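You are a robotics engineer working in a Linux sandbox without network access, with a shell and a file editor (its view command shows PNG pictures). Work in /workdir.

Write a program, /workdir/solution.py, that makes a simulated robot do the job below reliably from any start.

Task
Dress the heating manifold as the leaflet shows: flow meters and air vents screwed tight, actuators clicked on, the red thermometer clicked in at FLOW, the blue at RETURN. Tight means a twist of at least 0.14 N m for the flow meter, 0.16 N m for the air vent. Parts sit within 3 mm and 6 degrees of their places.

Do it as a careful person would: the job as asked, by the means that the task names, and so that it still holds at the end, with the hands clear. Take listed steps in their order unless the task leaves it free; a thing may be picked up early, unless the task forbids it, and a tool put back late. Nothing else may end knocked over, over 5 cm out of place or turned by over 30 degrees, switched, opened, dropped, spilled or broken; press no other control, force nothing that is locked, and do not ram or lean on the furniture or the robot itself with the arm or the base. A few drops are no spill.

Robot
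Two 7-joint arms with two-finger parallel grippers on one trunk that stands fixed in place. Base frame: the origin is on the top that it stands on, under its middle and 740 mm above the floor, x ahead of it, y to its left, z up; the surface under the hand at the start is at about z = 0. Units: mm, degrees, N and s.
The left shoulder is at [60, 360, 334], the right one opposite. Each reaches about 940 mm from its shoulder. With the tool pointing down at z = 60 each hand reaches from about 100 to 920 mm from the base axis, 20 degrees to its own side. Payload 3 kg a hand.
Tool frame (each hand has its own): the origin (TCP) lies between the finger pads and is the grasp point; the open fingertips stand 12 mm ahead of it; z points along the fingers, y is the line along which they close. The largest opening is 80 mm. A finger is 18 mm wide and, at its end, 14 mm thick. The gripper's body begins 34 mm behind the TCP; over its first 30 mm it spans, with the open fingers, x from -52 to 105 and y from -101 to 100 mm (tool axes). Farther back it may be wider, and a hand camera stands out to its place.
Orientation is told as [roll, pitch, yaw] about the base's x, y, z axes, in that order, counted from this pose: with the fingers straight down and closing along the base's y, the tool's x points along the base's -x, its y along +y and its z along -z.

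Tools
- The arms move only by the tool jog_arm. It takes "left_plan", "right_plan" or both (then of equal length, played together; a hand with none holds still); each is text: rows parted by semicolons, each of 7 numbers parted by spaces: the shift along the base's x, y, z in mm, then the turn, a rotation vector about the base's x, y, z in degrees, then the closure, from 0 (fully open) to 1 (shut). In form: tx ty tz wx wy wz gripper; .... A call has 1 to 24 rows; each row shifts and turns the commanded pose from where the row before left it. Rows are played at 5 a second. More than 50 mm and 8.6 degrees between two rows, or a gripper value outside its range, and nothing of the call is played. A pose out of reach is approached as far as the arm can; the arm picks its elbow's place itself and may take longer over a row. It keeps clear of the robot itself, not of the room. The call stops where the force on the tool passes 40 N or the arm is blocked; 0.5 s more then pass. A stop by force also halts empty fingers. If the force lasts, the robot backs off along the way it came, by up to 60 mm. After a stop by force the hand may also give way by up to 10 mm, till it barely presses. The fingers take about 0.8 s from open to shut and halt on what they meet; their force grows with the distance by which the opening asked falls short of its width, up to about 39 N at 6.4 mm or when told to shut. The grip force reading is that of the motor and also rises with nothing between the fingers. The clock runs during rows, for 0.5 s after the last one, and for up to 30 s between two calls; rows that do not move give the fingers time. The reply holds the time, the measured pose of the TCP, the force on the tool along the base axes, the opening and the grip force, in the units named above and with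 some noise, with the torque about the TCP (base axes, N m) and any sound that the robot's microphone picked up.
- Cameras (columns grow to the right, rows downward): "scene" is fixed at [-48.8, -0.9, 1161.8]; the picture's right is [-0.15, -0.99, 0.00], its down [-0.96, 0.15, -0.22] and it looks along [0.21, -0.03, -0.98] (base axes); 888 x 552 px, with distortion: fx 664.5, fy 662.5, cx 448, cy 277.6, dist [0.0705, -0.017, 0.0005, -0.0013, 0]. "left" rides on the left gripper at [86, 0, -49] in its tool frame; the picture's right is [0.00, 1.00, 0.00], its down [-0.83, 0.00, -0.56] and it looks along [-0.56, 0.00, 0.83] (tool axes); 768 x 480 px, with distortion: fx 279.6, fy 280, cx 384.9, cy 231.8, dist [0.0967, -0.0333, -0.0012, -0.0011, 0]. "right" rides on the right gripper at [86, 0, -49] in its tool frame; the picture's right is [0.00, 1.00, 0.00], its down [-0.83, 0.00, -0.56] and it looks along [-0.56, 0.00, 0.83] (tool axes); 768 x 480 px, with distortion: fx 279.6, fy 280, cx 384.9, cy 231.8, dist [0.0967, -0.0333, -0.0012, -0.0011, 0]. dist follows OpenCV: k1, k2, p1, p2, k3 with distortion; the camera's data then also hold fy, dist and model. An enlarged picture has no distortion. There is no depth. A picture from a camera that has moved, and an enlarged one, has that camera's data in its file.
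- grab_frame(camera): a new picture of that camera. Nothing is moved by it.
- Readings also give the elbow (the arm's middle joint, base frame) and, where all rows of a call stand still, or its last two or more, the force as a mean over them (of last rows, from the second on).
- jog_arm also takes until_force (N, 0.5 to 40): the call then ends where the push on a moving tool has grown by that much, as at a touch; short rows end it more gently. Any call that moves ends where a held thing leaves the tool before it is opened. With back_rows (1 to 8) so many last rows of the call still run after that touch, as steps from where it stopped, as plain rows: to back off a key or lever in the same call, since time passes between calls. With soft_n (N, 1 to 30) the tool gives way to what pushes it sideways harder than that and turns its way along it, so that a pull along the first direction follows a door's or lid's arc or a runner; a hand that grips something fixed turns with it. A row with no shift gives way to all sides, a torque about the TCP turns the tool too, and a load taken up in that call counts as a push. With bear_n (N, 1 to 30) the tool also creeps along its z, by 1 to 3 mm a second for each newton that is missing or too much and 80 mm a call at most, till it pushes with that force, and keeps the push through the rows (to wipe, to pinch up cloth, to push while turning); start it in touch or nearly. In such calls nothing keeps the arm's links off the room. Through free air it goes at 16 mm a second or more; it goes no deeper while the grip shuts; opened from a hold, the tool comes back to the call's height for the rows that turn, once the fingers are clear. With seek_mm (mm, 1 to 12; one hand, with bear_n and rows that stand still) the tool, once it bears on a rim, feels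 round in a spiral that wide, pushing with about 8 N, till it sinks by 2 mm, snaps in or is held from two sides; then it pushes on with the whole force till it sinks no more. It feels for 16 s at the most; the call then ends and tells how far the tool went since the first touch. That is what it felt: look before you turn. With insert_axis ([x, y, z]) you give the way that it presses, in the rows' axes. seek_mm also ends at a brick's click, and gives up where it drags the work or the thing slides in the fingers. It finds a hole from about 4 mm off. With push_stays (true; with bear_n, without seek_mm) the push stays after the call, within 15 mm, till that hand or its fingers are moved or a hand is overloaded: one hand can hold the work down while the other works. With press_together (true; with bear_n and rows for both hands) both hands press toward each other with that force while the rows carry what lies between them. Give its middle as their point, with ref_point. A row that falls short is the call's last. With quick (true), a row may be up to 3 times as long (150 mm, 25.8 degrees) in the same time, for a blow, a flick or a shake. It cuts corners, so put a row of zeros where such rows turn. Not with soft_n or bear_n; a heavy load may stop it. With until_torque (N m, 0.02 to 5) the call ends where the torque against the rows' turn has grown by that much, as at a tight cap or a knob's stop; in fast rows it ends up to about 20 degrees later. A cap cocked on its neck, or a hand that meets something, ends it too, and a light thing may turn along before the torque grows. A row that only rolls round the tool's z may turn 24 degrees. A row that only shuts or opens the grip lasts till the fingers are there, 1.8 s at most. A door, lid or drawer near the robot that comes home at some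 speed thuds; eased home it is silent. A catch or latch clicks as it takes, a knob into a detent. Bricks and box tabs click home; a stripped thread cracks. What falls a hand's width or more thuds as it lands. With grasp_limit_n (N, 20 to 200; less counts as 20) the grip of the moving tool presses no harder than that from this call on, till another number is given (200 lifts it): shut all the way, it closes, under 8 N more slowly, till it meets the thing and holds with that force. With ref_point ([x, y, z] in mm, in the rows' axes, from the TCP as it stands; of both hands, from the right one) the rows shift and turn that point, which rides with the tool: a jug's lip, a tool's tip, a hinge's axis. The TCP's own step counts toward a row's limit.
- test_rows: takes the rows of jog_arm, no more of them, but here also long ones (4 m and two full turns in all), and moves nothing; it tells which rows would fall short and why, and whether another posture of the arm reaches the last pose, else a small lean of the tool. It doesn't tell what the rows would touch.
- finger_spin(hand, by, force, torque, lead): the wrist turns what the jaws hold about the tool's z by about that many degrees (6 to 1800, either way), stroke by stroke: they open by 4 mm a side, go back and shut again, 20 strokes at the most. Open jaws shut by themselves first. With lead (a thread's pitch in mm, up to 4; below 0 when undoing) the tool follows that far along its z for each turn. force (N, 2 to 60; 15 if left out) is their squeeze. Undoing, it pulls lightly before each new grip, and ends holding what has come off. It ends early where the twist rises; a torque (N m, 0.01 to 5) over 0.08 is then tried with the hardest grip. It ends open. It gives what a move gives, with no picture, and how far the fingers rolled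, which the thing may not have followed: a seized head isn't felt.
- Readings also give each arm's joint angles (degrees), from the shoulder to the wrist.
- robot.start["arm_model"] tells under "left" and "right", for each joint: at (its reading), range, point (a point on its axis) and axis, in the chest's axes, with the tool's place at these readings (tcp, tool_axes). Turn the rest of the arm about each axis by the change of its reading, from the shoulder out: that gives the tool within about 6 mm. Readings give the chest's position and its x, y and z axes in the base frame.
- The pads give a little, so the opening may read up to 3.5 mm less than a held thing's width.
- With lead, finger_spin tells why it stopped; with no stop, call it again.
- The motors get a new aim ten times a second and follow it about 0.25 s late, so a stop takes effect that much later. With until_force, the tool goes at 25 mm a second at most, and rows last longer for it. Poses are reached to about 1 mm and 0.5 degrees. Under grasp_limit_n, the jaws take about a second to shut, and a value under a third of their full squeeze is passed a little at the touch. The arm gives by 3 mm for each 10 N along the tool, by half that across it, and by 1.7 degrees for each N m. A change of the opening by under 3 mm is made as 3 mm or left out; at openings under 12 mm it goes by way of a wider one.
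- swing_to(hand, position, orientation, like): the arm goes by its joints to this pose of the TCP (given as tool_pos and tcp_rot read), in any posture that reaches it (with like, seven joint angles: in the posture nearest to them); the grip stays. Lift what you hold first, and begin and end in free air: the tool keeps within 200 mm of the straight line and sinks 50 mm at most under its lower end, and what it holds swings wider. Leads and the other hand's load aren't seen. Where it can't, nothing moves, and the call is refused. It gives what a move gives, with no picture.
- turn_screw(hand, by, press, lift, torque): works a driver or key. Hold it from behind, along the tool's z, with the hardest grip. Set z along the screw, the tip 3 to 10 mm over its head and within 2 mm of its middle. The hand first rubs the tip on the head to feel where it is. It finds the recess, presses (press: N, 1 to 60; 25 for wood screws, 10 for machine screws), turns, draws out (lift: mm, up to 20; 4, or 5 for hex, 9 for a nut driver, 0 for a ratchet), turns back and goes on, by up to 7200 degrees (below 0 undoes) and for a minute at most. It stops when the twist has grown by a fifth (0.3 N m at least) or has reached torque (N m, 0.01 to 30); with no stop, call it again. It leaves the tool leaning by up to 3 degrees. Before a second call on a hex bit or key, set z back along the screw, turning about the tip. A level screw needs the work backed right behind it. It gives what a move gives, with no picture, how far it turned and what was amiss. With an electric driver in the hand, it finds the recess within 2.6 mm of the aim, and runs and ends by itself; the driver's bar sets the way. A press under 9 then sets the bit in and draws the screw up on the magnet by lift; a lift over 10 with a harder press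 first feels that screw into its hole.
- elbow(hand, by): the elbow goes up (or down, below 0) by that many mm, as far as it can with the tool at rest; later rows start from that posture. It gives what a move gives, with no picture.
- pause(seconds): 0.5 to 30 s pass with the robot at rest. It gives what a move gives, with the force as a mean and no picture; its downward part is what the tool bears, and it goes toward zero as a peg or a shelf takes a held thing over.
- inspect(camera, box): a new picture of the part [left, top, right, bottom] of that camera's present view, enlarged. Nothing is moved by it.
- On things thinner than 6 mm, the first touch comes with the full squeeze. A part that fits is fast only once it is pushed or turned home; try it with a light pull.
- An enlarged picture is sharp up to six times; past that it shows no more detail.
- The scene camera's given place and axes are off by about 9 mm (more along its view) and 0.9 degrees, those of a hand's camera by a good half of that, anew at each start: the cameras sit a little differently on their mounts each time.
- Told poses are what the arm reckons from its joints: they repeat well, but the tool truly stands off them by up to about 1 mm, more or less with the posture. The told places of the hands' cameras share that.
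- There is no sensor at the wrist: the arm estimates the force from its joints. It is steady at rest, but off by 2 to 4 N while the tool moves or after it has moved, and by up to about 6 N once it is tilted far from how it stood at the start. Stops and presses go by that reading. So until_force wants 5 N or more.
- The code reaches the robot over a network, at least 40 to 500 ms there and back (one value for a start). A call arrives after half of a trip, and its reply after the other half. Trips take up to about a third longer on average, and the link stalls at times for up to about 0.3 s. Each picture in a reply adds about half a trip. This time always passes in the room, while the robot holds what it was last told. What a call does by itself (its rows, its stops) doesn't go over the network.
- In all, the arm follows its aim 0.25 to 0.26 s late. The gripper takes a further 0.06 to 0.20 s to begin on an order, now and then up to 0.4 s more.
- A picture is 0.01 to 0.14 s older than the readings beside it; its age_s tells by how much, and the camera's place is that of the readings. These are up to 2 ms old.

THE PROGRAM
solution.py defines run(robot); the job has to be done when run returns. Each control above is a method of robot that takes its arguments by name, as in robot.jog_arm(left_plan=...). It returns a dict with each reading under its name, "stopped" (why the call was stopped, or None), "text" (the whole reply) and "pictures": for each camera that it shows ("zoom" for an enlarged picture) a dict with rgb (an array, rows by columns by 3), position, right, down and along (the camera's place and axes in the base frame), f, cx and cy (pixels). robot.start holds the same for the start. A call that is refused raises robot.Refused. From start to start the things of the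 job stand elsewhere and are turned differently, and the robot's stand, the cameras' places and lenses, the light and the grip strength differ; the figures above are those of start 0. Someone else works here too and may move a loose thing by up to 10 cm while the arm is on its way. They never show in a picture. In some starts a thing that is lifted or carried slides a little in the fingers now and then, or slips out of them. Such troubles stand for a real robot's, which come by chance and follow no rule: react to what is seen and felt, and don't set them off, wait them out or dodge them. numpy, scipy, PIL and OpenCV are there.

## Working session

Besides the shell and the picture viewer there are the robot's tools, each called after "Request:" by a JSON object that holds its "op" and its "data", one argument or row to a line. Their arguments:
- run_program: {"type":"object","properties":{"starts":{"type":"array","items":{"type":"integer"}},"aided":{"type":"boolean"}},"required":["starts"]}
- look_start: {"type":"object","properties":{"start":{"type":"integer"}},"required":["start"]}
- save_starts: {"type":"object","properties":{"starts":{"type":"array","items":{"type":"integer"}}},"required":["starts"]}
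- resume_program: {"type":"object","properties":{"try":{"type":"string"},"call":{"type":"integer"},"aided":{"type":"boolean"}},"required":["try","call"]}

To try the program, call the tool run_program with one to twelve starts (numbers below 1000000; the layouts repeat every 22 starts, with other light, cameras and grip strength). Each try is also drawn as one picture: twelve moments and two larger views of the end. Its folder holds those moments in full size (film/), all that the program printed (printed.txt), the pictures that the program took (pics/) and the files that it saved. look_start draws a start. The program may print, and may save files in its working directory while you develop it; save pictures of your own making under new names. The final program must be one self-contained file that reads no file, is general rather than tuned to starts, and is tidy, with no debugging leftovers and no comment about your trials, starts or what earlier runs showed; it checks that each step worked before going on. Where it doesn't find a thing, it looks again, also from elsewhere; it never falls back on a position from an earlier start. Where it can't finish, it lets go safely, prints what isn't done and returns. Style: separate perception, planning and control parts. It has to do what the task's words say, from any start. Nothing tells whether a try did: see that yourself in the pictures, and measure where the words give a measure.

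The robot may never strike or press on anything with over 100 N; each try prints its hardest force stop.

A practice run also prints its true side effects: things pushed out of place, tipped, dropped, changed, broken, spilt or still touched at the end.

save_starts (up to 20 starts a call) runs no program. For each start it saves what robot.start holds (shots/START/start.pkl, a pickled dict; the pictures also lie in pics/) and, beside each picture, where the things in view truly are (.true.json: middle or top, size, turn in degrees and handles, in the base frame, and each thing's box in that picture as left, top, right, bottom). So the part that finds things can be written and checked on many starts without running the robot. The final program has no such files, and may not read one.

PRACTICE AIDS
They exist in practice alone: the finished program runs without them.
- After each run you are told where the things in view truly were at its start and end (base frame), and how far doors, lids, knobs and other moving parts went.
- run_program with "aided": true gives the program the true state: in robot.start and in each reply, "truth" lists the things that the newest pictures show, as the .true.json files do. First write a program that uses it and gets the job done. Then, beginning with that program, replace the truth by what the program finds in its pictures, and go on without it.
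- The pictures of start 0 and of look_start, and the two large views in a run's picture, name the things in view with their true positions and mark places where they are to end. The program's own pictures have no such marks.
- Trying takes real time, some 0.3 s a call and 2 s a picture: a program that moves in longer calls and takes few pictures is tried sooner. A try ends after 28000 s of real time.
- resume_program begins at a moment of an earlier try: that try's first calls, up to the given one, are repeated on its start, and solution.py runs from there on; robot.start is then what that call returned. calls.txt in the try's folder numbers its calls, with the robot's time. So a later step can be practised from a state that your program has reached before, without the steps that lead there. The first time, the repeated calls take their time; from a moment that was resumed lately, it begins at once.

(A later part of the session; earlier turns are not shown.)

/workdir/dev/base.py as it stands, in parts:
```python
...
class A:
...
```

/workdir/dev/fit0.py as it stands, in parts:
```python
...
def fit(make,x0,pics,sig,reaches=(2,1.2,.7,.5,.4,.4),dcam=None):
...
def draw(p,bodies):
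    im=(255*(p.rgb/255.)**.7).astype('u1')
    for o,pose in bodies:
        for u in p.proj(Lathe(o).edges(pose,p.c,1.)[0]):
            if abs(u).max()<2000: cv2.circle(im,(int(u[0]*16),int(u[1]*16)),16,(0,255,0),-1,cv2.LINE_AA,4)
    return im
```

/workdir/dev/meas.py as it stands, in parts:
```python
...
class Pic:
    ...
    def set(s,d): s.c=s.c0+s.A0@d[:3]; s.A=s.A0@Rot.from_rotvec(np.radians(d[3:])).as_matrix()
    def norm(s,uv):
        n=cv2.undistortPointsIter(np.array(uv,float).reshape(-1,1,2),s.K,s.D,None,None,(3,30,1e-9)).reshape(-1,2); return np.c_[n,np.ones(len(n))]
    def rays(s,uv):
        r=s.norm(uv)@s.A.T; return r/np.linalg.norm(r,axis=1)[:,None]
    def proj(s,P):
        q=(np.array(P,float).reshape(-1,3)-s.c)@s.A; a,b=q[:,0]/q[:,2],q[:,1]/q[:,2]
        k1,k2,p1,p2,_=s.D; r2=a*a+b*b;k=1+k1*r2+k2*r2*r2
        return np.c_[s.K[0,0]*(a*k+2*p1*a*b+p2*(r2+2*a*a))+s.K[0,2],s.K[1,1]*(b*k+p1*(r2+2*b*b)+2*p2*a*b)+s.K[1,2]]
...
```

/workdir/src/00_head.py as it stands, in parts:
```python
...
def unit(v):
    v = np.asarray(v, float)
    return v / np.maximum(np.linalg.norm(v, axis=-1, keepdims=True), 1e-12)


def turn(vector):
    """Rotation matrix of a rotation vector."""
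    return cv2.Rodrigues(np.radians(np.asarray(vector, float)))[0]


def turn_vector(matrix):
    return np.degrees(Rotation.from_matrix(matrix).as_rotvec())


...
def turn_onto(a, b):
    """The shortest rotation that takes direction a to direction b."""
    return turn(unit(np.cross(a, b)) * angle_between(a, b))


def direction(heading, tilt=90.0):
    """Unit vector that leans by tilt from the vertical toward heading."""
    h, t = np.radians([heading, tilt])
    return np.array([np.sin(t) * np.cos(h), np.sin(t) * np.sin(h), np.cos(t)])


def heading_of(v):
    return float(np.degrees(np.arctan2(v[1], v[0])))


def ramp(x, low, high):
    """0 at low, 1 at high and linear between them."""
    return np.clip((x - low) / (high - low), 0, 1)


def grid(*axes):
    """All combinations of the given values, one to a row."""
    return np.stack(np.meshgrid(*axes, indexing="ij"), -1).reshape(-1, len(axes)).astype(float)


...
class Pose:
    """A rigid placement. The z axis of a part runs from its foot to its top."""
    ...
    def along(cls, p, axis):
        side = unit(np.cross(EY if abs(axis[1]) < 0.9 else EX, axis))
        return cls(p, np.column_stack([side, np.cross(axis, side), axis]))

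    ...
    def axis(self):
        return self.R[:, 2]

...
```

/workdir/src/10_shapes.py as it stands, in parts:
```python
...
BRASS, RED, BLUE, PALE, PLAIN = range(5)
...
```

View /workdir/v/m.png

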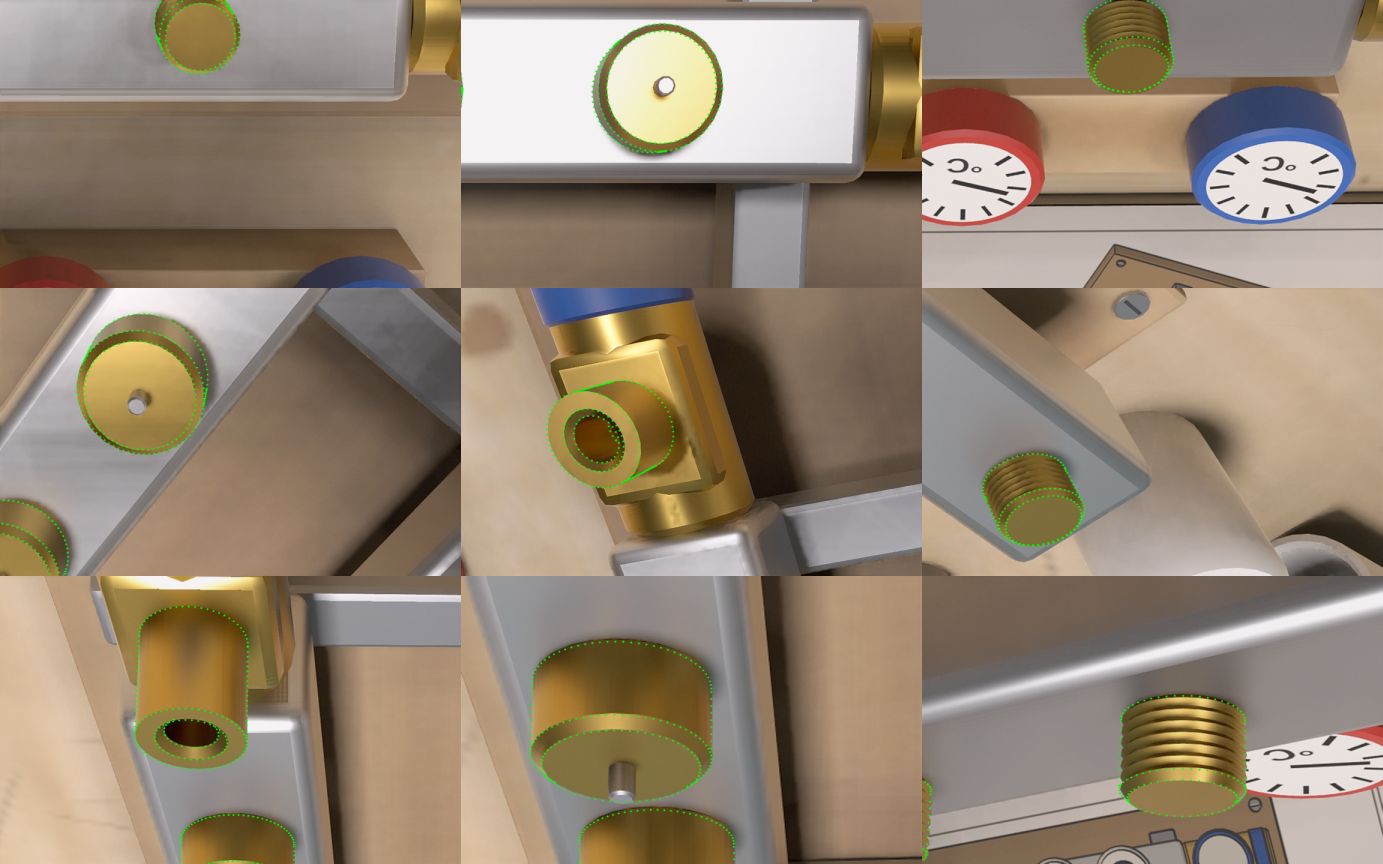

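```bash
cd /workdir; cat > /tmp/a.py <<'E'
exec(open('dev/fit0.py').read())
d=np.load('dev/d_left0b.npy')
def P(r,n,k='zoom'):
    p=Pic(f'runs/{r}/pics/{n:03d}_{k}.png'); p.set(d); return p
def ony(p,uv,y):
    uv=np.array([767,479])-np.array(uv,float); r=p.rays(uv); return (p.c+r*((y-p.c[1])/r[:,1])[:,None]-[400,-200,300]).round(1).tolist()
p=P('005_start0',6)
print('tip',ony(p,[(340,410),(377,410)],-200+55))
print('block',ony(p,[(260,283),(302,283),(260,215)],-200+22),ony(p,[(306,280)],-200-22))
print('cam',ony(p,[(566,237),(541,273),(499,245),(527,211)],-200+13))
print('body',ony(p,[(316,325),(396,325),(356,331)],-200+100))
print('flange',ony(p,[(277,159),(441,159)],-200))
p=P('005_start0',9)
print('cam front',ony(p,[(363,733-480),(419,733-480),(364,774-480)],-200+100))
print('body',ony(p,[(206,760-480),(588,760-480),(400,780-480),(400,641-480),(565,620-480),(565,590-480)],-200+15))
# table features
p=P('007_start0',7,'left'); Image.fromarray(np.vstack([np.hstack([P('007_start0',n,'left').rgb for n in ns]) for ns in ((7,43),(67,55))])).save('v/m.png')
B=BRASS
def q(r,n): return P('008_start0',n)
# ring, collar, actuator
mk=lambda x:[([(x[4],0,B),(x[3],0,B),(x[3],x[6],B),(x[4]+x[5],x[6],B),(x[4],x[6]-x[5],B)],Pose(x[:3]))]
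x=fit(mk,[294,-322,0,16.5,12.6,1,11],[P('008_start0',74)],[2,2,.3,1,1,.5,.3]); print('ring',x.round(2))
x=fit(mk,[213,142,0,16.7,12.8,1,16],[P('008_start0',19),P('004_start0',35)],[2,2,1,1,1,.5,1]); print('collar',x.round(2))
def mk(x):
    R,rb,c,h1,h2,r2,rk,H=x[5:]; a=direction(x[3],x[4])
    return [([(0,14,B),(rb,14,B),(rb,c,B),(rb+c,0,B),(R,0,B),(R,h1,B),(r2,h2,B),(rk,h2,B),(rk,H,B),(0,H,B)],Pose.along(x[:3]-26.5*a,a))]
x=fit(mk,[377,-410,20.5,-82,90,20.5,17,1,46,50,17,10,53],[P('008_start0',62),P('008_start0',68)],[2,2,1,10,1,1,1,.5,2,2,2,1,1],reaches=(4,3,2,1,.6,.5)); print('act',x.round(2))
im=np.hstack([draw(P('008_start0',62),mk(x)),draw(P('008_start0',68),mk(x))])
Image.fromarray(np.vstack([np.array(Image.open('v/m.png')),im])).save('v/m.png')
E
python3 /tmp/a.py
```

```text
tip [[8.8, 55.0, -12.3], [-9.2, 55.0, -12.4]]
block [[51.1, 22.0, 45.4], [29.5, 22.0, 45.3], [50.6, 22.0, 80.5]] [[31.1, -22.0, 41.0]]
cam [[-108.0, 13.0, 67.9], [-95.1, 13.0, 49.0], [-73.0, 13.0, 63.8], [-87.4, 13.0, 81.6]]
body [[16.8, 100.0, 37.7], [-17.8, 100.0, 37.6], [-0.5, 100.0, 35.0]]
flange [[44.1, 0.0, 109.0], [-43.3, 0.0, 108.7]]
cam front [[12.1, 100.0, 69.1], [-12.0, 100.0, 69.0], [11.8, 100.0, 51.3]]
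body [[99.5, 15.0, 46.3], [-100.2, 15.0, 45.7], [-1.9, 15.0, 35.4], [-2.2, 15.0, 108.0], [-87.4, 15.0, 118.5], [-87.3, 15.0, 133.9]]
n 337 med 0.054
ring [ 294.33 -322.28    0.     16.69   12.42    0.      9.33]
n 671 med 0.071
collar [213.56 141.48   1.42  17.29  12.73   0.    14.1 ]
n 908 med 0.155
act [ 3.779e+02 -4.104e+02  1.918e+01 -8.305e+01  8.853e+01  2.046e+01
  2.024e+01 -3.000e-02  4.563e+01  4.972e+01  1.764e+01  1.000e+01
  5.300e+01]
```

View /workdir/v/m.png

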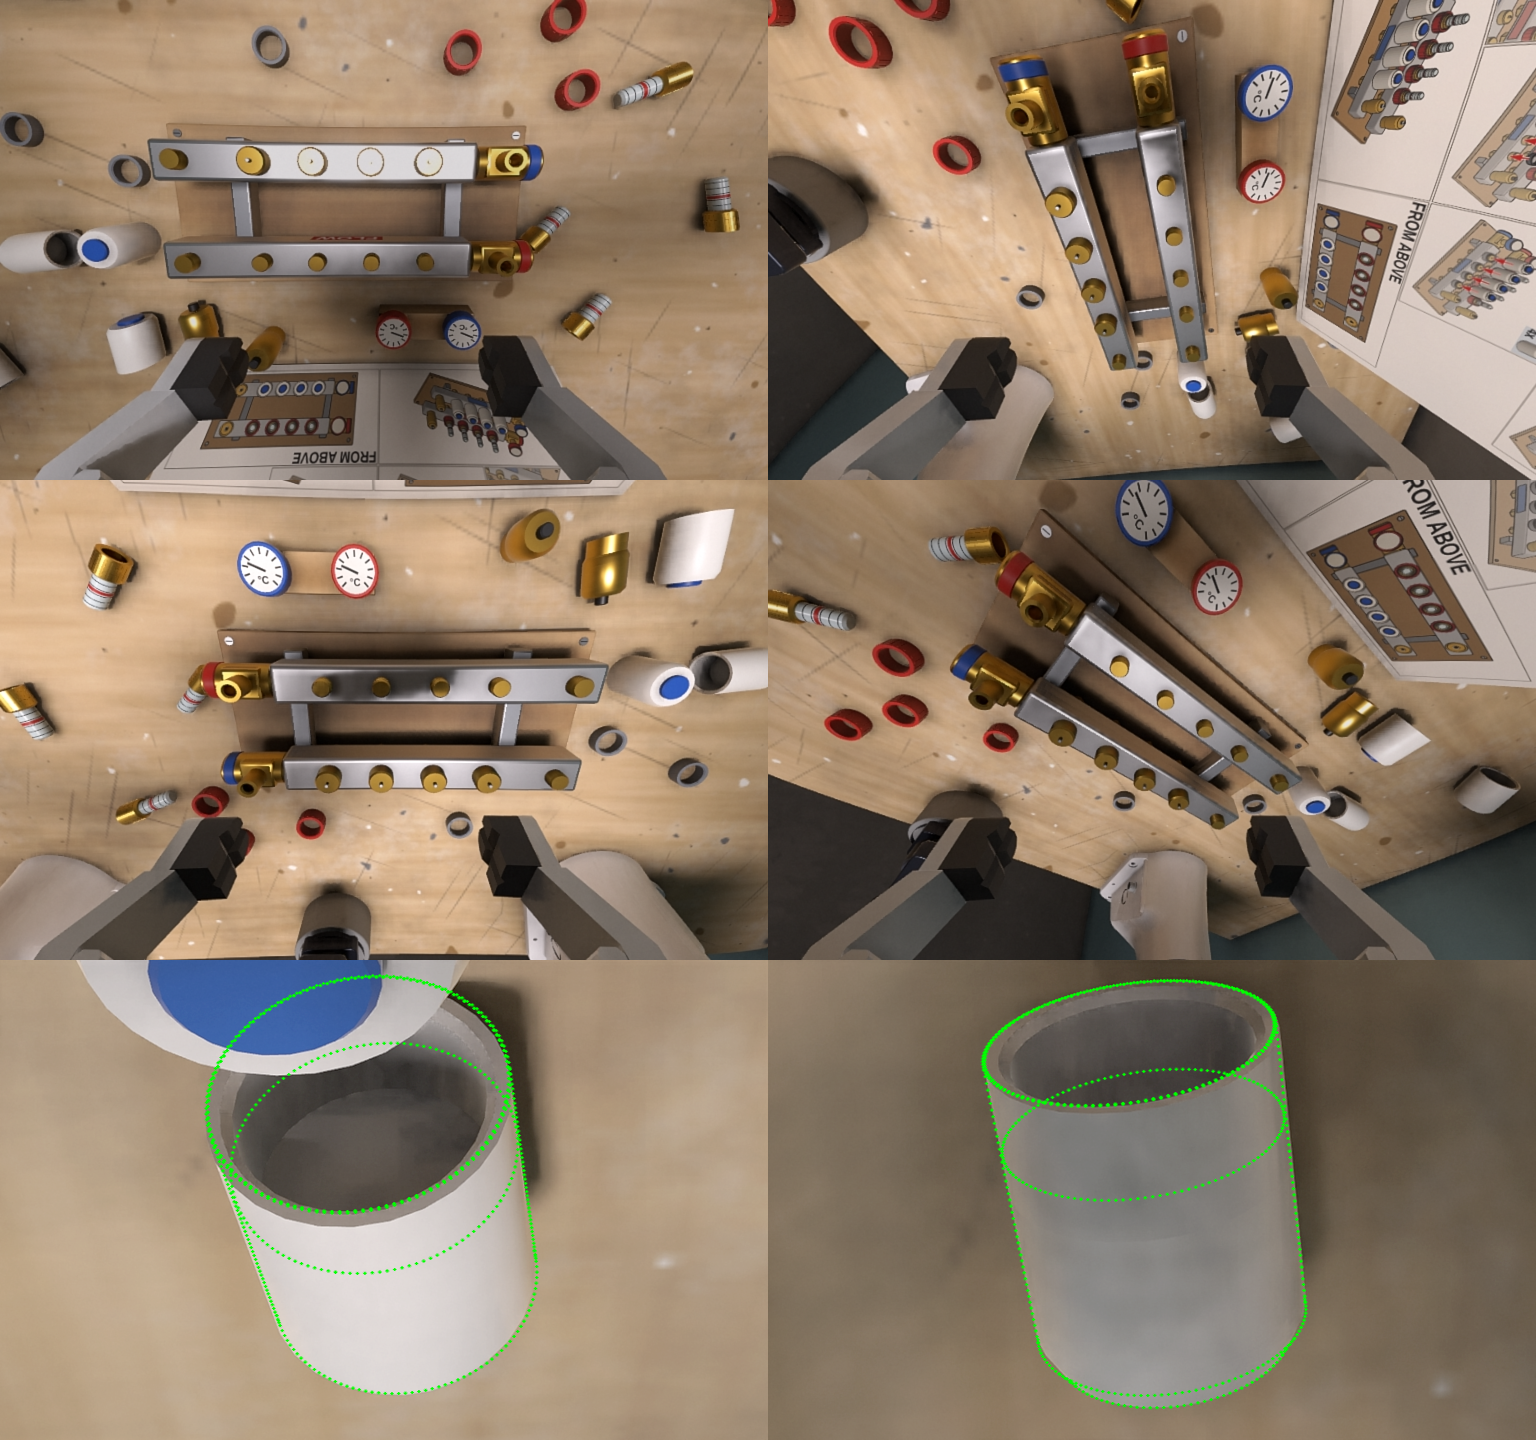

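```bash
cd /workdir; cat > /tmp/a.py <<'E'
exec(open('dev/fit0.py').read())
d=np.load('dev/d_left0b.npy')
def P(r,n,k='zoom',dd=d):
    p=Pic(f'runs/{r}/pics/{n:03d}_{k}.png'); p.set(dd); return p
def line(im,p,a,b,col=(0,255,0)):
    X=np.linspace(a,b,30); z=(X-p.c)@p.A[:,2]; q=(X-p.c)@p.A; ok=(z>20)&(abs(q[:,0]/z)<1.5)&(abs(q[:,1]/z)<1.1)
    if ok.sum()>1: cv2.polylines(im,[np.int32(p.proj(X[ok])*16)],False,col,1,cv2.LINE_AA,4)
def box(im,p,lo,hi,T=Pose([0,0,0])):
    C=T(grid(*zip(lo,hi)))
    for i in range(8):
        for k in (1,2,4):
            if not i&k: line(im,p,C[i],C[i|k])
def cyl(im,p,c,r,z0,z1):
    for z in (z0,z1):
        for a in np.arange(0,360,20): line(im,p,[*c,z]+r*direction(a),[*c,z]+r*direction(a+20))
M=Pose([285.8,-15.35,0])
def model(p):
    im=p.rgb.copy()
    box(im,p,[-41,-250,0],[131,110,10],M)
    for dx in (0,90):
        box(im,p,[dx-16,-233,34.5],[dx+16,40,66.5],M); box(im,p,[dx-16,40,34.5],[dx+16,101,66.5],M)
    box(im,p,[450,-57,0],[480,47,22])
    cyl(im,p,[0,0],48,0,60); box(im,p,[-60,-24,60],[65,24,130])
    for s in (1,-1): cyl(im,p,[60,360*s],72,0,140); box(im,p,[-90,360*s-95,0],[135,360*s+95,14])
    box(im,p,[0,-215,0],[308,215,2],Pose([520,-59,0],turn([0,-60,0])))
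    line(im,p,[700,-640,0],[700,700,0],(255,0,0));line(im,p,[-110,-640,0],[700,-640,0],(255,0,0));line(im,p,[-110,-640,0],[-110,700,0],(255,0,0))
    return im
ps=[P('007_start0',n,'left') for n in (19,43,67,55)]
M0=M
ims=[model(p) for p in ps]
z=np.zeros(6)
ims+=[model(P('006_start1',n,'right',z)) for n in (48,33)]
Image.fromarray(np.vstack([np.hstack(ims[i:i+2]) for i in (0,2,4)])).save('v/m.png')
E
python3 /tmp/a.py; cp /tmp/a.py dev/overlay_fix.py
```

```text
Traceback (most recent call last):
  File "/tmp/a.py", line 32, in <module>
    ims+=[model(P('006_start1',n,'right',z)) for n in (48,33)]
                ~^^^^^^^^^^^^^^^^^^^^^^^^^^
  File "/tmp/a.py", line 4, in P
    p=Pic(f'runs/{r}/pics/{n:03d}_{k}.png'); p.set(dd); return p
  File "/workdir/dev/meas.py", line 7, in __init__
    s.name=os.path.basename(f); s.rgb=np.array(Image.open(f).convert('RGB')); j=json.load(open(f[:-4]+'.json')); s.j=j
                                               ~~~~~~~~~~^^^
FileNotFoundError: [Errno 2] No such file or directory: 'runs/006_start1/pics/033_right.png'
```

View /workdir/v/m.png

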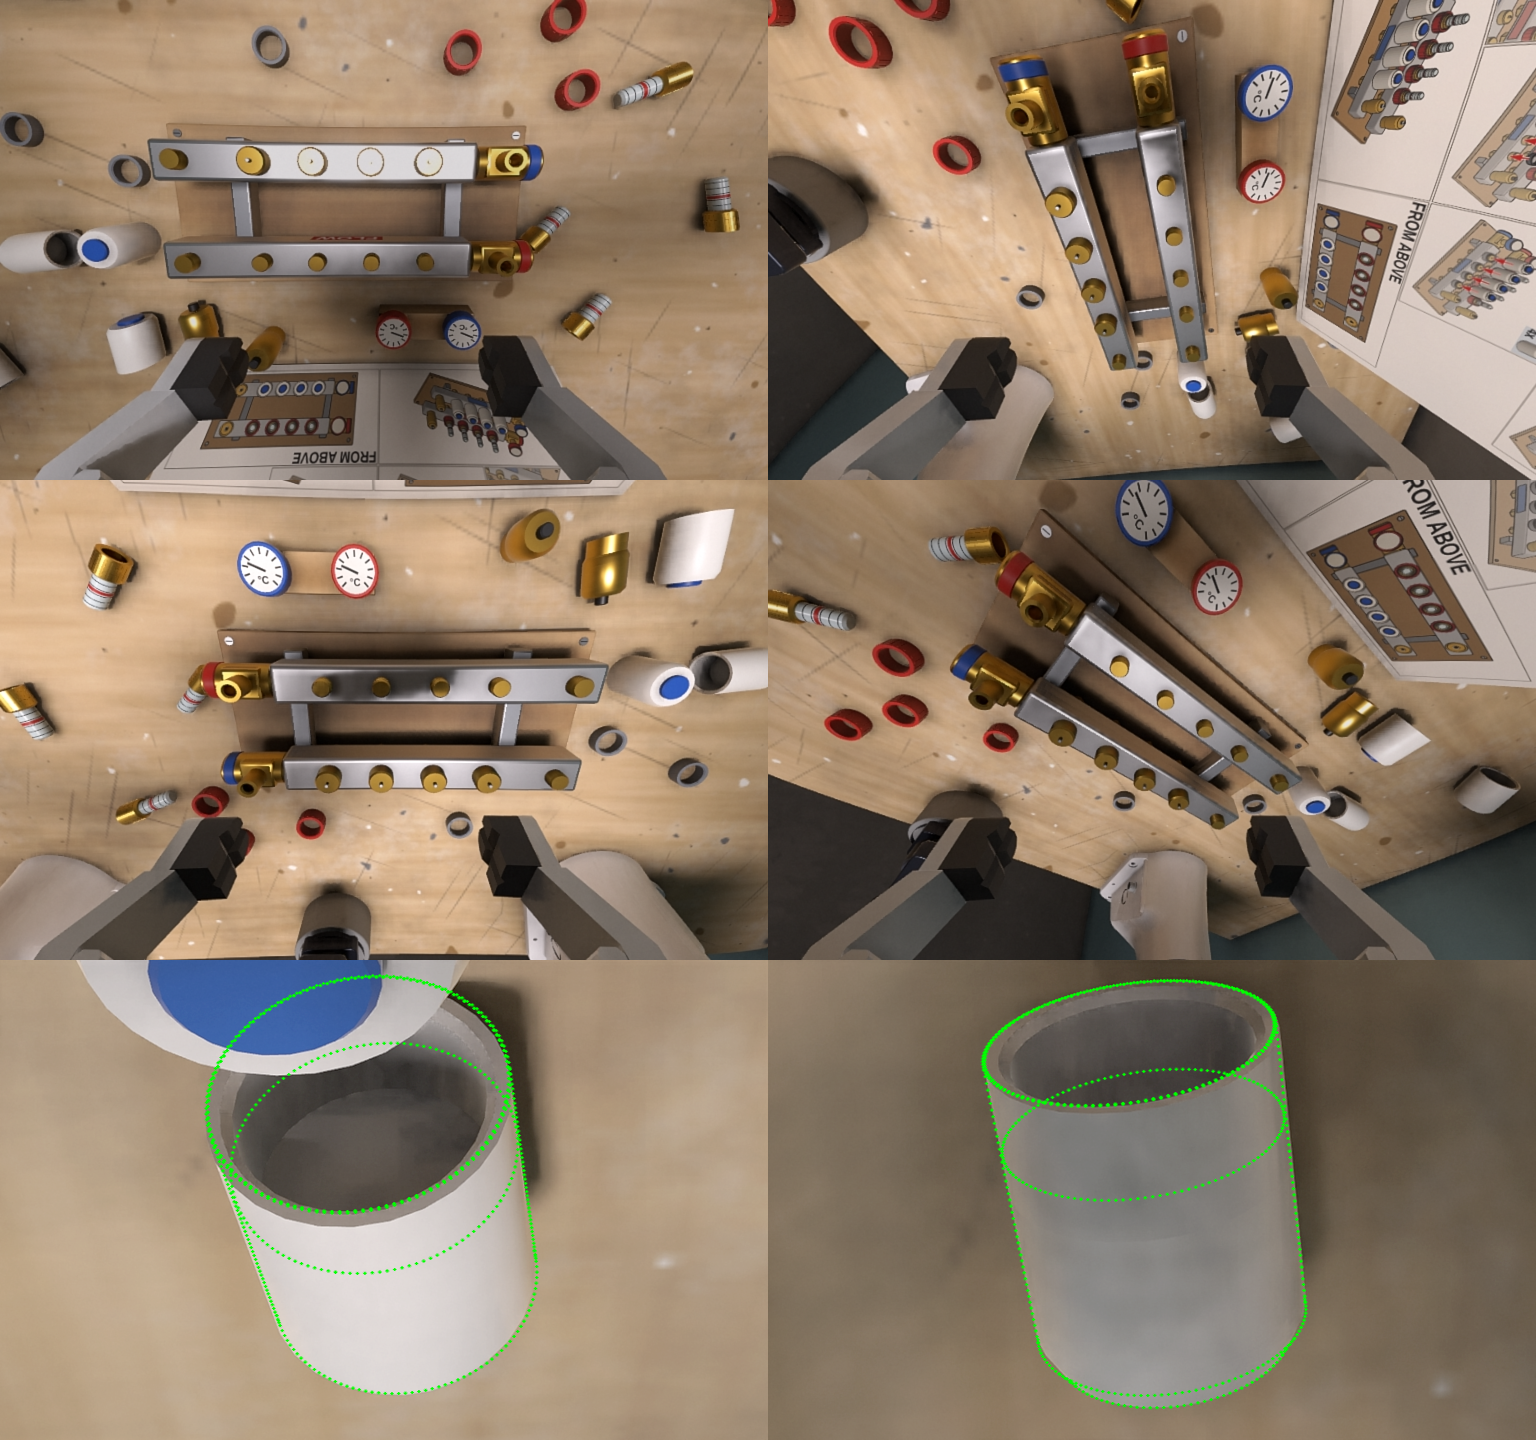

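```bash
cd /workdir; ls runs/006_start1/pics/*right.png | xargs -n1 basename | tr '\n' ' '; sed -i "s/for n in (48,33)/for n in (48,37)/" dev/overlay_fix.py; python3 dev/overlay_fix.py && echo ok
```

```text
000_right.png 034_right.png 037_right.png 041_right.png 044_right.png 048_right.png 052_right.png ok
```

View /workdir/v/m.png

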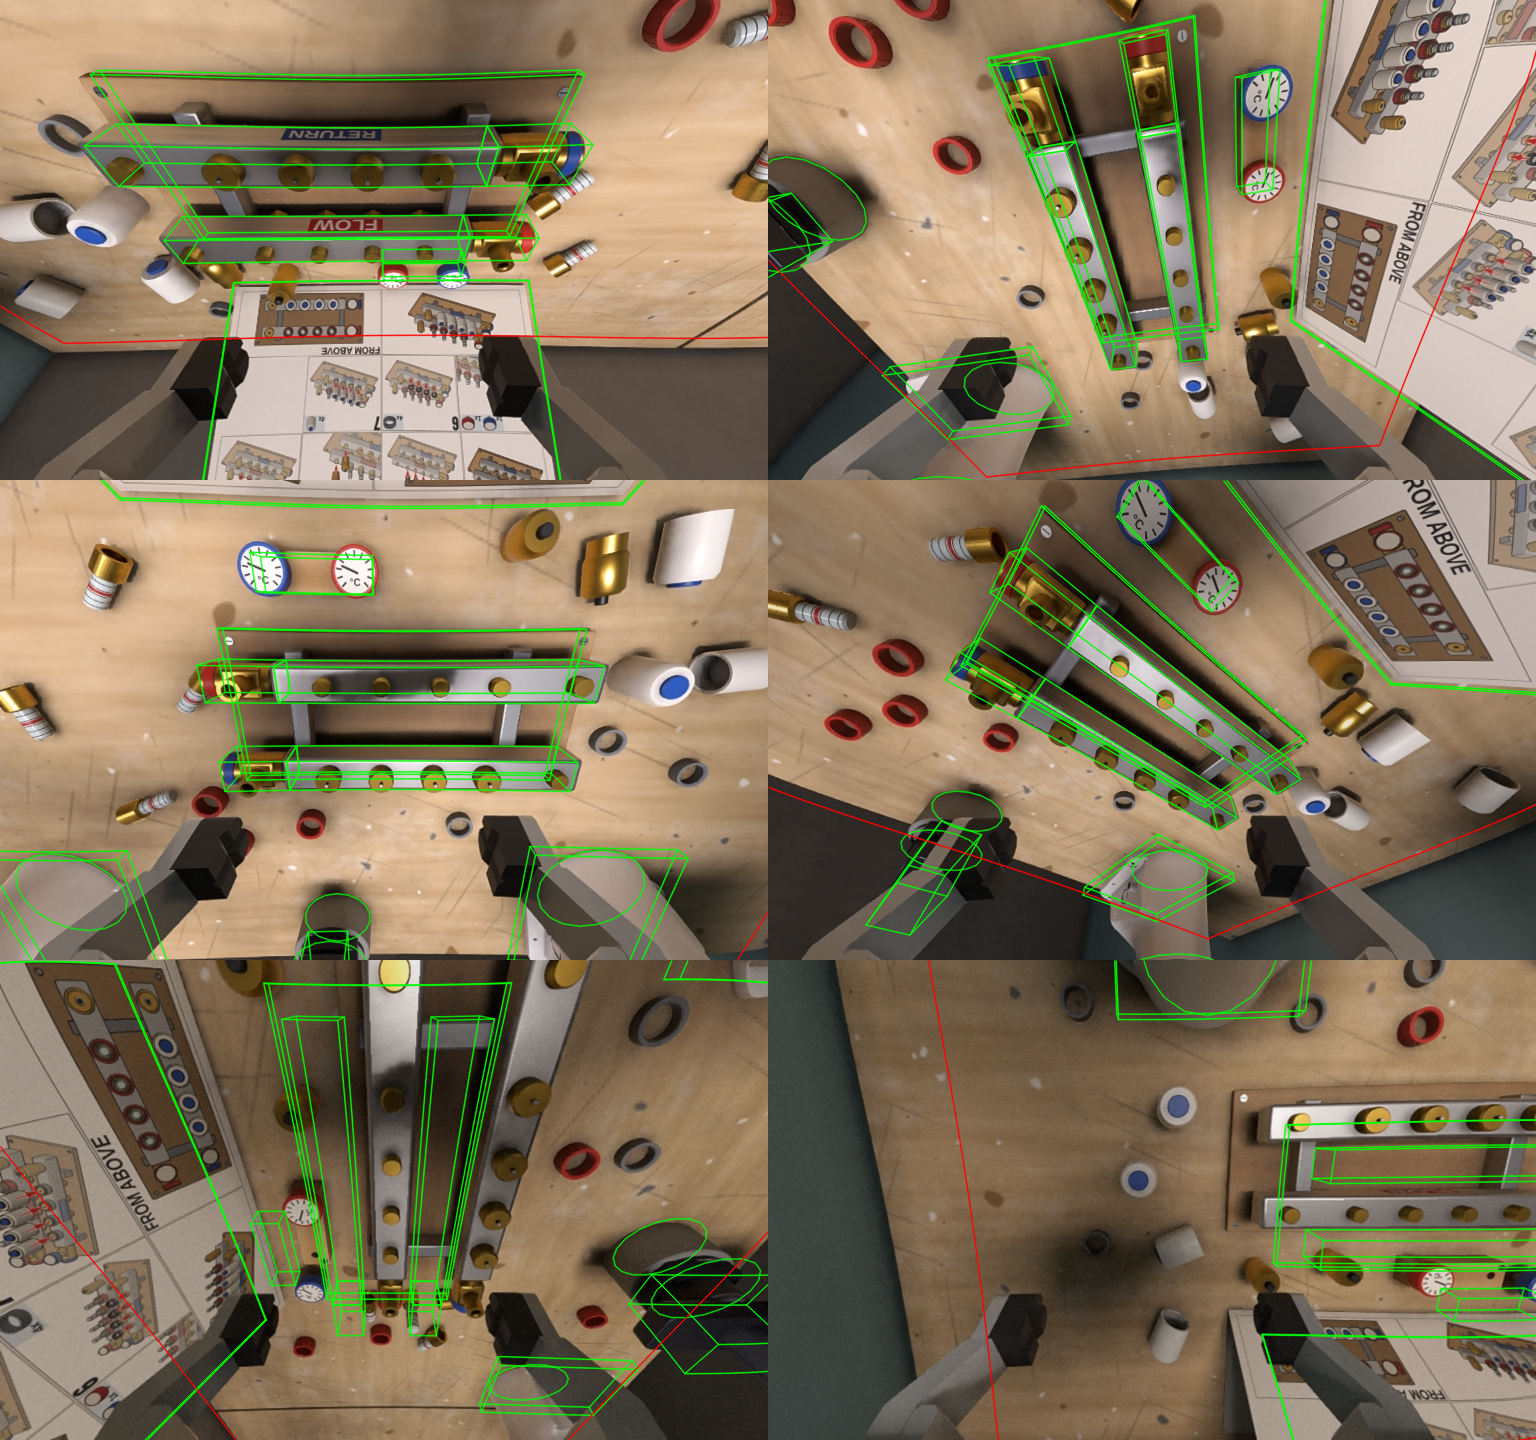

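```bash
cd /workdir; cat > src/40_chain.py <<'E'
# ======================================================================================
# Planning
# ======================================================================================


class Chain:
    """Kinematics of one arm."""

    MARGIN = 5.0

    def __init__(self, model, chest):
        self.zero = np.array(model["at"], float)
        self.low, self.high = np.array(model["range"], float).T + [[self.MARGIN], [-self.MARGIN]]
        self.points = chest(model["point"])
        self.axes = unit(np.array(model["axis"]) @ chest.R.T)
        self.tool = chest * Pose(model["tcp"], Rotation.from_matrix(np.transpose(model["tool_axes"])).as_matrix())
        self.shoulder = self.points[0]

    def forward(self, q):
        """The tool's pose, and each joint's point and axis."""
        R, shift = np.eye(3), np.zeros(3)
        points, axes = np.empty((7, 3)), np.empty((7, 3))
        for i, change in enumerate(q - self.zero):
            points[i], axes[i] = R @ self.points[i] + shift, R @ self.axes[i]
            R = R @ turn(self.axes[i] * change)
            shift = points[i] - R @ self.points[i]
        return Pose(shift, R) * self.tool, points, axes

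    def _seed(self, target):
        """An elbow-up posture that points toward the target and has its roll."""
        q = np.array([0.0, 15.0, 0.0, 125.0, 0.0, 40.0, 0.0])
        q[0] = heading_of(target.at(-200) - self.shoulder) * np.sign(self.axes[0, 2])
        tool, _, axes = self.forward(q)
        roll = turn_vector(target.R @ (turn_onto(tool.axis, target.axis) @ tool.R).T) @ target.axis
        middle = (self.low[6] + self.high[6]) / 2
        q[6] = (roll * np.sign(axes[6] @ tool.axis) - middle + 180) % 360 - 180 + middle
        return np.clip(q, self.low, self.high)

    def solve(self, target, near=None):
        """Joint angles for a pose of the tool, or None. Without near, the elbow is kept up."""
        q = self._seed(target) if near is None else np.clip(near, self.low, self.high)
        for step in range(40):
            tool, points, axes = self.forward(q)
            error = np.r_[(target.p - tool.p) / 5, turn_vector(target.R @ tool.R.T)]
            J = np.vstack([np.cross(axes, tool.p - points).T * np.pi / 180 / 5, axes.T])
            pull = 0.5 * (np.clip(q, self.low + 15, self.high - 15) - q)
            if near is None:
                pull[2] -= 0.3 * q[2]
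            pull *= step < 20
            inverse = J.T @ np.linalg.inv(J @ J.T + 0.003 * np.eye(6))
            change = pull + inverse @ (error - J @ pull)
            if np.abs(error).max() < 0.1 and np.abs(change).max() < 1:
                return q
            q = np.clip(q + change * min(1, 25 / np.abs(change).max()), self.low, self.high)
        return None

    def strain(self, q):
        """How close a posture is to the joints' limits: 0 when well inside, 1 at a limit."""
        return float(ramp(np.minimum(q - self.low, self.high - q), 20, 0).max())


E
cat > src/60_arm.py <<'E'
# ======================================================================================
# Control
# ======================================================================================


class Trouble(Exception):
    """A step did not go as planned."""


class Link:
    """Passes calls to the robot and keeps its newest readings."""

    def __init__(self, robot):
        self.robot = robot
        self.readings = dict(robot.start)

    def __call__(self, name, **arguments):
        try:
            reply = getattr(self.robot, name)(**arguments)
        except self.robot.Refused as refusal:
            raise Trouble(f"{name} refused: {refusal}") from None
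        if "time" in reply:
            self.readings = reply
        return reply


class Arm:
    """Motions of one arm and its gripper."""

    def __init__(self, link, side):
        self.link, self.side = link, side
        start = link.robot.start
        chest = Pose(start["chest position"], np.transpose(start["chest axes"]))
        self.chain = Chain(start["arm_model"][side], chest)
        self.closure = 0.0

    def _read(self, name):
        return np.array(self.link.readings[f"{self.side}_{name}"], float)

    @property
    def pose(self):
        R = Rotation.from_euler("xyz", self._read("tcp_rot"), degrees=True).as_matrix()
        return Pose(self._read("tool_pos"), R @ TOOL_DOWN)

    @property
    def joints(self):
        return self._read("joint angles")

    @property
    def width(self):
        return float(self._read("grip_width"))

    @property
    def force(self):
        return self._read("wrist_force")

    def _plan(self, rows):
        text = ";".join(" ".join(f"{value:.3f}" for value in (*row, self.closure)) for row in rows)
        return {f"{self.side}_plan": text}

    def jog(self, rows, **options):
        return self.link("jog_arm", **self._plan(rows), **options)

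    def _offset(self, target):
        pose = self.pose
        return np.r_[target.p - pose.p, turn_vector(target.R @ pose.R.T)]

    def line(self, target, step=30.0, **options):
        """Moves straight to a pose; returns the last reply."""
        while True:
            offset = self._offset(target)
            count = max(1, int(np.ceil(max(np.linalg.norm(offset[:3]) / step, np.linalg.norm(offset[3:]) / 8))))
            before = self.pose
            reply = self.jog([offset / count] * min(count, 23) + [np.zeros(6)], **options)
            if count <= 23 or reply["stopped"] or np.linalg.norm(self.pose.p - before.p) < step:
                return reply

    def is_at(self, target, distance, angle):
        offset = self._offset(target)
        return np.linalg.norm(offset[:3]) < distance and np.linalg.norm(offset[3:]) < angle

    def swing(self, target, q):
        rpy = Rotation.from_matrix(target.R @ TOOL_DOWN.T).as_euler("xyz", degrees=True)
        return self.link("swing_to", hand=self.side, position=target.p.round(2).tolist(),
                         orientation=rpy.round(3).tolist(), like=np.round(q, 1).tolist())

    def set_opening(self, width):
        self.closure = float(np.clip(1 - width / 80, 0, 1))
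        return self.jog([np.zeros(6)] * 2)


E
cat > dev/mk.sh <<'E'
#!/bin/bash
# mk.sh tail.py : library parts plus a tail -> solution.py
cd /workdir; cat src/[0-8]*.py "$@" > solution.py; python3 -m py_compile solution.py
E
chmod +x dev/mk.sh
cat > dev/t_survey.py <<'E'
import pickle
CAM=Pose([86,0,-49],np.column_stack([[0,1,0],unit([-.827,0,-.562]),unit([-.562,0,.827])]))
def camera_pose(at,heading,off):
    R=turn([0,0,heading])@turn([0,34.2-off,0])@TOOL_DOWN
    return Pose(np.array(at,float)-R@CAM.p,R)
def run(robot):
    link=Link(robot); arms={h:Arm(link,h) for h in HANDS}; truth={}
    def note(r):
        for t in r.get('truth',[]): truth.setdefault((t['name'],tuple(t['centre'])),t)
    note(robot.start)
    def go(h,T):
        a=arms[h]; q=a.chain.solve(T); t0=link.readings['time']
        if q is None: print('no ik',h,T.p); return False
        try: r=a.swing(T,q)
        except Trouble as e: print(h,T.p.round(),q.round(),e); return False
        off=a._offset(T); link('pause',seconds=.5)
        if VERB or r['stopped'] or np.abs(a.joints-q).max()>8: print(h,T.p.round(),q.round(),(a.joints-q).round(),off.round(1),a._offset(T).round(1),round(r['time']-t0,1),r['stopped'])
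        return True
    go('right',Pose([400,-450,380],TOOL_DOWN))
    for h,views in (('left',[([430,320,340],0,12),([220,250,340],0,12),([200,150,300],-150,20),([190,-40,330],0,20),([330,110,290],-90,34),([470,-70,300],-180,25),([430,60,340],0,12)]),
                    ('right',[([440,-470,340],0,12),([250,-520,340],170,15),([200,-200,300],150,20),([190,-110,330],0,20),([330,-270,290],90,34),([470,-70,300],180,25),([430,-230,340],0,12)])):
        for v in views:
            if go(h,camera_pose(*v)):
                note(link('grab_frame',camera=h))
        note(link('inspect',camera=h,box=[224,100,544,300]))
        go(h,Pose([350,500 if h=='left' else -450,380],TOOL_DOWN))
    note(link('grab_frame',camera='scene'))
    pickle.dump(list(truth.values()),open('truth.pkl','wb'))
VERB=True
E
dev/mk.sh dev/t_survey.py
```

```text
(no output)
```

Request:
{"op": "run_program", "data": {
  "starts": [2],
  "aided": true
}}

```text
start 2: the program ran to its end; ended at 54 s after 42 calls; force stops 0; side effects: none; picture: runs/009_start2/film.png
truly, at the start (base frame, mm): locking collar middle [285.0, 201.0, 8.0], turned 41.0 degrees; adapter ring middle [182.0, -540.0, 6.0], turned 145.0 degrees; locking collar middle [176.0, -33.0, 8.0], turned 33.0 degrees; adapter ring middle [324.0, -466.0, 6.0], turned -85.0 degrees; locking collar middle [171.0, -163.0, 8.0], turned 88.0 degrees; adapter ring middle [158.0, -252.0, 6.0], turned 19.0 degrees; locking collar middle [117.0, 198.0, 8.0], turned 152.0 degrees; adapter ring middle [436.0, -235.0, 6.0], turned -11.0 degrees; flow meter middle [290.0, 112.0, 11.0], turned 57.0 degrees; valve actuator middle [252.0, -410.0, 21.0], turned 106.0 degrees; flow meter middle [515.0, 206.0, 11.0],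 turned 55.0 degrees; valve actuator middle [321.0, -590.0, 21.0], turned -18.0 degrees; flow meter middle [388.0, 115.0, 11.0], turned 127.0 degrees; valve actuator middle [546.0, -407.0, 21.0], turned -149.0 degrees; flow meter middle [400.0, 239.0, 11.0], turned 170.0 degrees; valve actuator middle [453.0, -417.0, 21.0], turned -80.0 degrees
truly, at the end (base frame, mm): locking collar middle [285.0, 201.0, 8.0], turned 41.0 degrees; adapter ring middle [182.0, -540.0, 6.0], turned 145.0 degrees; locking collar middle [176.0, -33.0, 8.0], turned 33.0 degrees; adapter ring middle [324.0, -466.0, 6.0], turned -85.0 degrees; locking collar middle [171.0, -163.0, 8.0], turned 88.0 degrees; adapter ring middle [158.0, -252.0, 6.0], turned 19.0 degrees; locking collar middle [117.0, 198.0, 8.0], turned 152.0 degrees; adapter ring middle [436.0, -235.0, 6.0], turned -11.0 degrees; flow meter middle [290.0, 112.0, 11.0], turned 57.0 degrees; valve actuator middle [252.0, -410.0, 21.0], turned 106.0 degrees; flow meter middle [515.0, 206.0, 11.0], turned 55.0 degrees; valve actuator middle [321.0, -590.0, 21.0], turned -18.0 degrees; flow meter middle [388.0, 115.0, 11.0], turned 127.0 degrees; valve actuator middle [546.0, -407.0, 21.0], turned -149.0 degrees; flow meter middle [400.0, 239.0, 11.0], turned 170.0 degrees; valve actuator middle [453.0, -417.0, 21.0], turned -80.0 degrees
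right [ 400. -450.  380.] [-15. -37.   0. 147.  -0.  71. -15.] [ 0. -0. -0.  0. -0. -0.  0.] [ 0.4  0.  -0.2 -0.   0.2 -0.1] [ 0.1 -0.1  0.   0.2  0.  -0.1] 1.4 None
left [491. 320. 262.] [  4.  -2.   0. 129.   2.  75.   4.] [ 2.  0. -1. -0. -0. -0.  0.] [-0.7  0.6  0.1  0.   0.1  0. ] [-0.7  0.5  0.1  0.   0.1  0. ] 2.1 None
left [281. 250. 262.] [ 20. -37.   1. 162.   8.  77.  17.] [-1.  0.  1. -0.  0. -0. -0.] [-0.1  0.4  0.  -0.1  0.2  0. ] [-0.5  0.5  0.   0.   0.1  0. ] 1.9 None
no ik left [138.20714912 114.32388091 231.40074267]
left [261. -40. 261.] [ 55.  -8.   4. 138.  15.  59.  50.] [-3.  0.  3. -0.  0.  0. -0.] [-0.6  1.3  0.7 -0.5  0.   0.1] [-0.7  0.7 -0.2  0.   0.1  0.2] 2.0 None
left [330.  24. 241.] [ 51. -12.  -0. 147.  -0.  45. -39.] [ 1.  0. -1. -0. -1.  0.  1.] [-0.3 -0.3  0.2 -0.2 -0.  -0.2] [-0.2 -0.2  0.1 -0.2 -0.  -0.2] 3.8 None
left [393. -70. 238.] [  57.    4.   -3.  130.  -11.   41. -118.] [-2.  0.  2. -0. -0.  0.  0.] [ 0.1  0.3  0.2 -0.3  0.   0.1] [ 0.   0.2 -0.2 -0.3 -0.  -0. ] 2.9 None
left [491.  60. 262.] [ 29.  11.   2. 112.  11.  76.  26.] [ 0. -0. -0. -0. -0. -0. -0.] [-0.4  0.  -0.4  0.   0.1  0. ] [-0.3  0.  -0.4  0.   0.1  0. ] 4.4 None
left [350. 500. 380.] [-26. -43.   0. 150.  -0.  73. -26.] [-1.  0.  1. -0.  1.  0. -1.] [ 0.1  0.  -0.6  0.3 -0.   0.1] [-0.1  0.1 -0.3  0.2 -0.1  0.1] 2.7 None
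right [ 501. -470.  262.] [-11.   2.  -1. 125.  -5.  75. -10.] [-3. -0.  3.  0.  0. -0.  0.] [-0.3  0.5  0.   0.   0.2  0.2] [ 0.1  0.5 -0.1  0.   0.3  0.2] 2.0 None
no ik right [ 185.88714203 -508.69517333  265.44302624]
no ik right [ 138.20714912 -164.32388091  231.40074267]
right [ 261. -110.  261.] [ 44. -30.   2. 158.  12.  63.  39.] [-1. -0.  1.  0.  1.  0. -1.] [ 0.8 -0.1 -0.1 -0.   0.2 -0.1] [ 0.3  0.  -0.1 -0.1  0.1 -0.1] 2.5 None
right [ 330. -184.  241.] [ 33. -34.  -0. 165.  -0.  48. -57.] [-0.  0.  0. -0. -0.  0.  0.] [-0.5 -0.2 -0.4  0.1  0.1 -0. ] [-0.5 -0.2 -0.4  0.1  0.1  0.1] 3.2 None
right [393. -70. 238.] [  44.  -13.   -2.  150.  -11.   36. -129.] [ 2. -0. -2.  0. -1. -0.  1.] [ 0.2  0.2  0.1 -0.1  0.1  0.1] [ 0.1  0.   0.3 -0.1  0.   0.1] 2.7 None
right [ 491. -230.  262.] [ 13.   1.   1. 126.   6.  75.  12.] [ 10.  -0. -10.   0.   0.  -0.   0.] [ 0.   0.3 -0.4  0.   0.2  0.2] [ 0.1  0.1 -0.3  0.   0.2  0.1] 4.3 None
right [ 350. -450.  380.] [-17. -47.   0. 153.  -0.  75. -17.] [ 1.  0. -1. -0. -0.  0.  1.] [ 0.1  0.6 -0.3 -0.1 -0.1  0.2] [-0.1  0.5 -0.3 -0.  -0.3  0.1] 2.5 None
```

```bash
cd /workdir; R=$(ls -d runs/* | tail -1); ls $R; cat $R/printed.txt | cut -c1-250
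```

```text
calls.txt
film
film.png
pics
printed.txt
solution.py
truth.pkl
right [ 400. -450.  380.] [-15. -37.   0. 147.  -0.  71. -15.] [ 0. -0. -0.  0. -0. -0.  0.] [ 0.4  0.  -0.2 -0.   0.2 -0.1] [ 0.1 -0.1  0.   0.2  0.  -0.1] 1.4 None
left [491. 320. 262.] [  4.  -2.   0. 129.   2.  75.   4.] [ 2.  0. -1. -0. -0. -0.  0.] [-0.7  0.6  0.1  0.   0.1  0. ] [-0.7  0.5  0.1  0.   0.1  0. ] 2.1 None
left [281. 250. 262.] [ 20. -37.   1. 162.   8.  77.  17.] [-1.  0.  1. -0.  0. -0. -0.] [-0.1  0.4  0.  -0.1  0.2  0. ] [-0.5  0.5  0.   0.   0.1  0. ] 1.9 None
no ik left [138.20714912 114.32388091 231.40074267]
left [261. -40. 261.] [ 55.  -8.   4. 138.  15.  59.  50.] [-3.  0.  3. -0.  0.  0. -0.] [-0.6  1.3  0.7 -0.5  0.   0.1] [-0.7  0.7 -0.2  0.   0.1  0.2] 2.0 None
left [330.  24. 241.] [ 51. -12.  -0. 147.  -0.  45. -39.] [ 1.  0. -1. -0. -1.  0.  1.] [-0.3 -0.3  0.2 -0.2 -0.  -0.2] [-0.2 -0.2  0.1 -0.2 -0.  -0.2] 3.8 None
left [393. -70. 238.] [  57.    4.   -3.  130.  -11.   41. -118.] [-2.  0.  2. -0. -0.  0.  0.] [ 0.1  0.3  0.2 -0.3  0.   0.1] [ 0.   0.2 -0.2 -0.3 -0.  -0. ] 2.9 None
left [491.  60. 262.] [ 29.  11.   2. 112.  11.  76.  26.] [ 0. -0. -0. -0. -0. -0. -0.] [-0.4  0.  -0.4  0.   0.1  0. ] [-0.3  0.  -0.4  0.   0.1  0. ] 4.4 None
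left [350. 500. 380.] [-26. -43.   0. 150.  -0.  73. -26.] [-1.  0.  1. -0.  1.  0. -1.] [ 0.1  0.  -0.6  0.3 -0.   0.1] [-0.1  0.1 -0.3  0.2 -0.1  0.1] 2.7 None
right [ 501. -470.  262.] [-11.   2.  -1. 125.  -5.  75. -10.] [-3. -0.  3.  0.  0. -0.  0.] [-0.3  0.5  0.   0.   0.2  0.2] [ 0.1  0.5 -0.1  0.   0.3  0.2] 2.0 None
no ik right [ 185.88714203 -508.69517333  265.44302624]
no ik right [ 138.20714912 -164.32388091  231.40074267]
right [ 261. -110.  261.] [ 44. -30.   2. 158.  12.  63.  39.] [-1. -0.  1.  0.  1.  0. -1.] [ 0.8 -0.1 -0.1 -0.   0.2 -0.1] [ 0.3  0.  -0.1 -0.1  0.1 -0.1] 2.5 None
right [ 330. -184.  241.] [ 33. -34.  -0. 165.  -0.  48. -57.] [-0.  0.  0. -0. -0.  0.  0.] [-0.5 -0.2 -0.4  0.1  0.1 -0. ] [-0.5 -0.2 -0.4  0.1  0.1  0.1] 3.2 None
right [393. -70. 238.] [  44.  -13.   -2.  150.  -11.   36. -129.] [ 2. -0. -2.  0. -1. -0.  1.] [ 0.2  0.2  0.1 -0.1  0.1  0.1] [ 0.1  0.   0.3 -0.1  0.   0.1] 2.7 None
right [ 491. -230.  262.] [ 13.   1.   1. 126.   6.  75.  12.] [ 10.  -0. -10.   0.   0.  -0.   0.] [ 0.   0.3 -0.4  0.   0.2  0.2] [ 0.1  0.1 -0.3  0.   0.2  0.1] 4.3 None
right [ 350. -450.  380.] [-17. -47.   0. 153.  -0.  75. -17.] [ 1.  0. -1. -0. -0.  0.  1.] [ 0.1  0.6 -0.3 -0.1 -0.1  0.2] [-0.1  0.5 -0.3 -0.  -0.3  0.1] 2.5 None
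```

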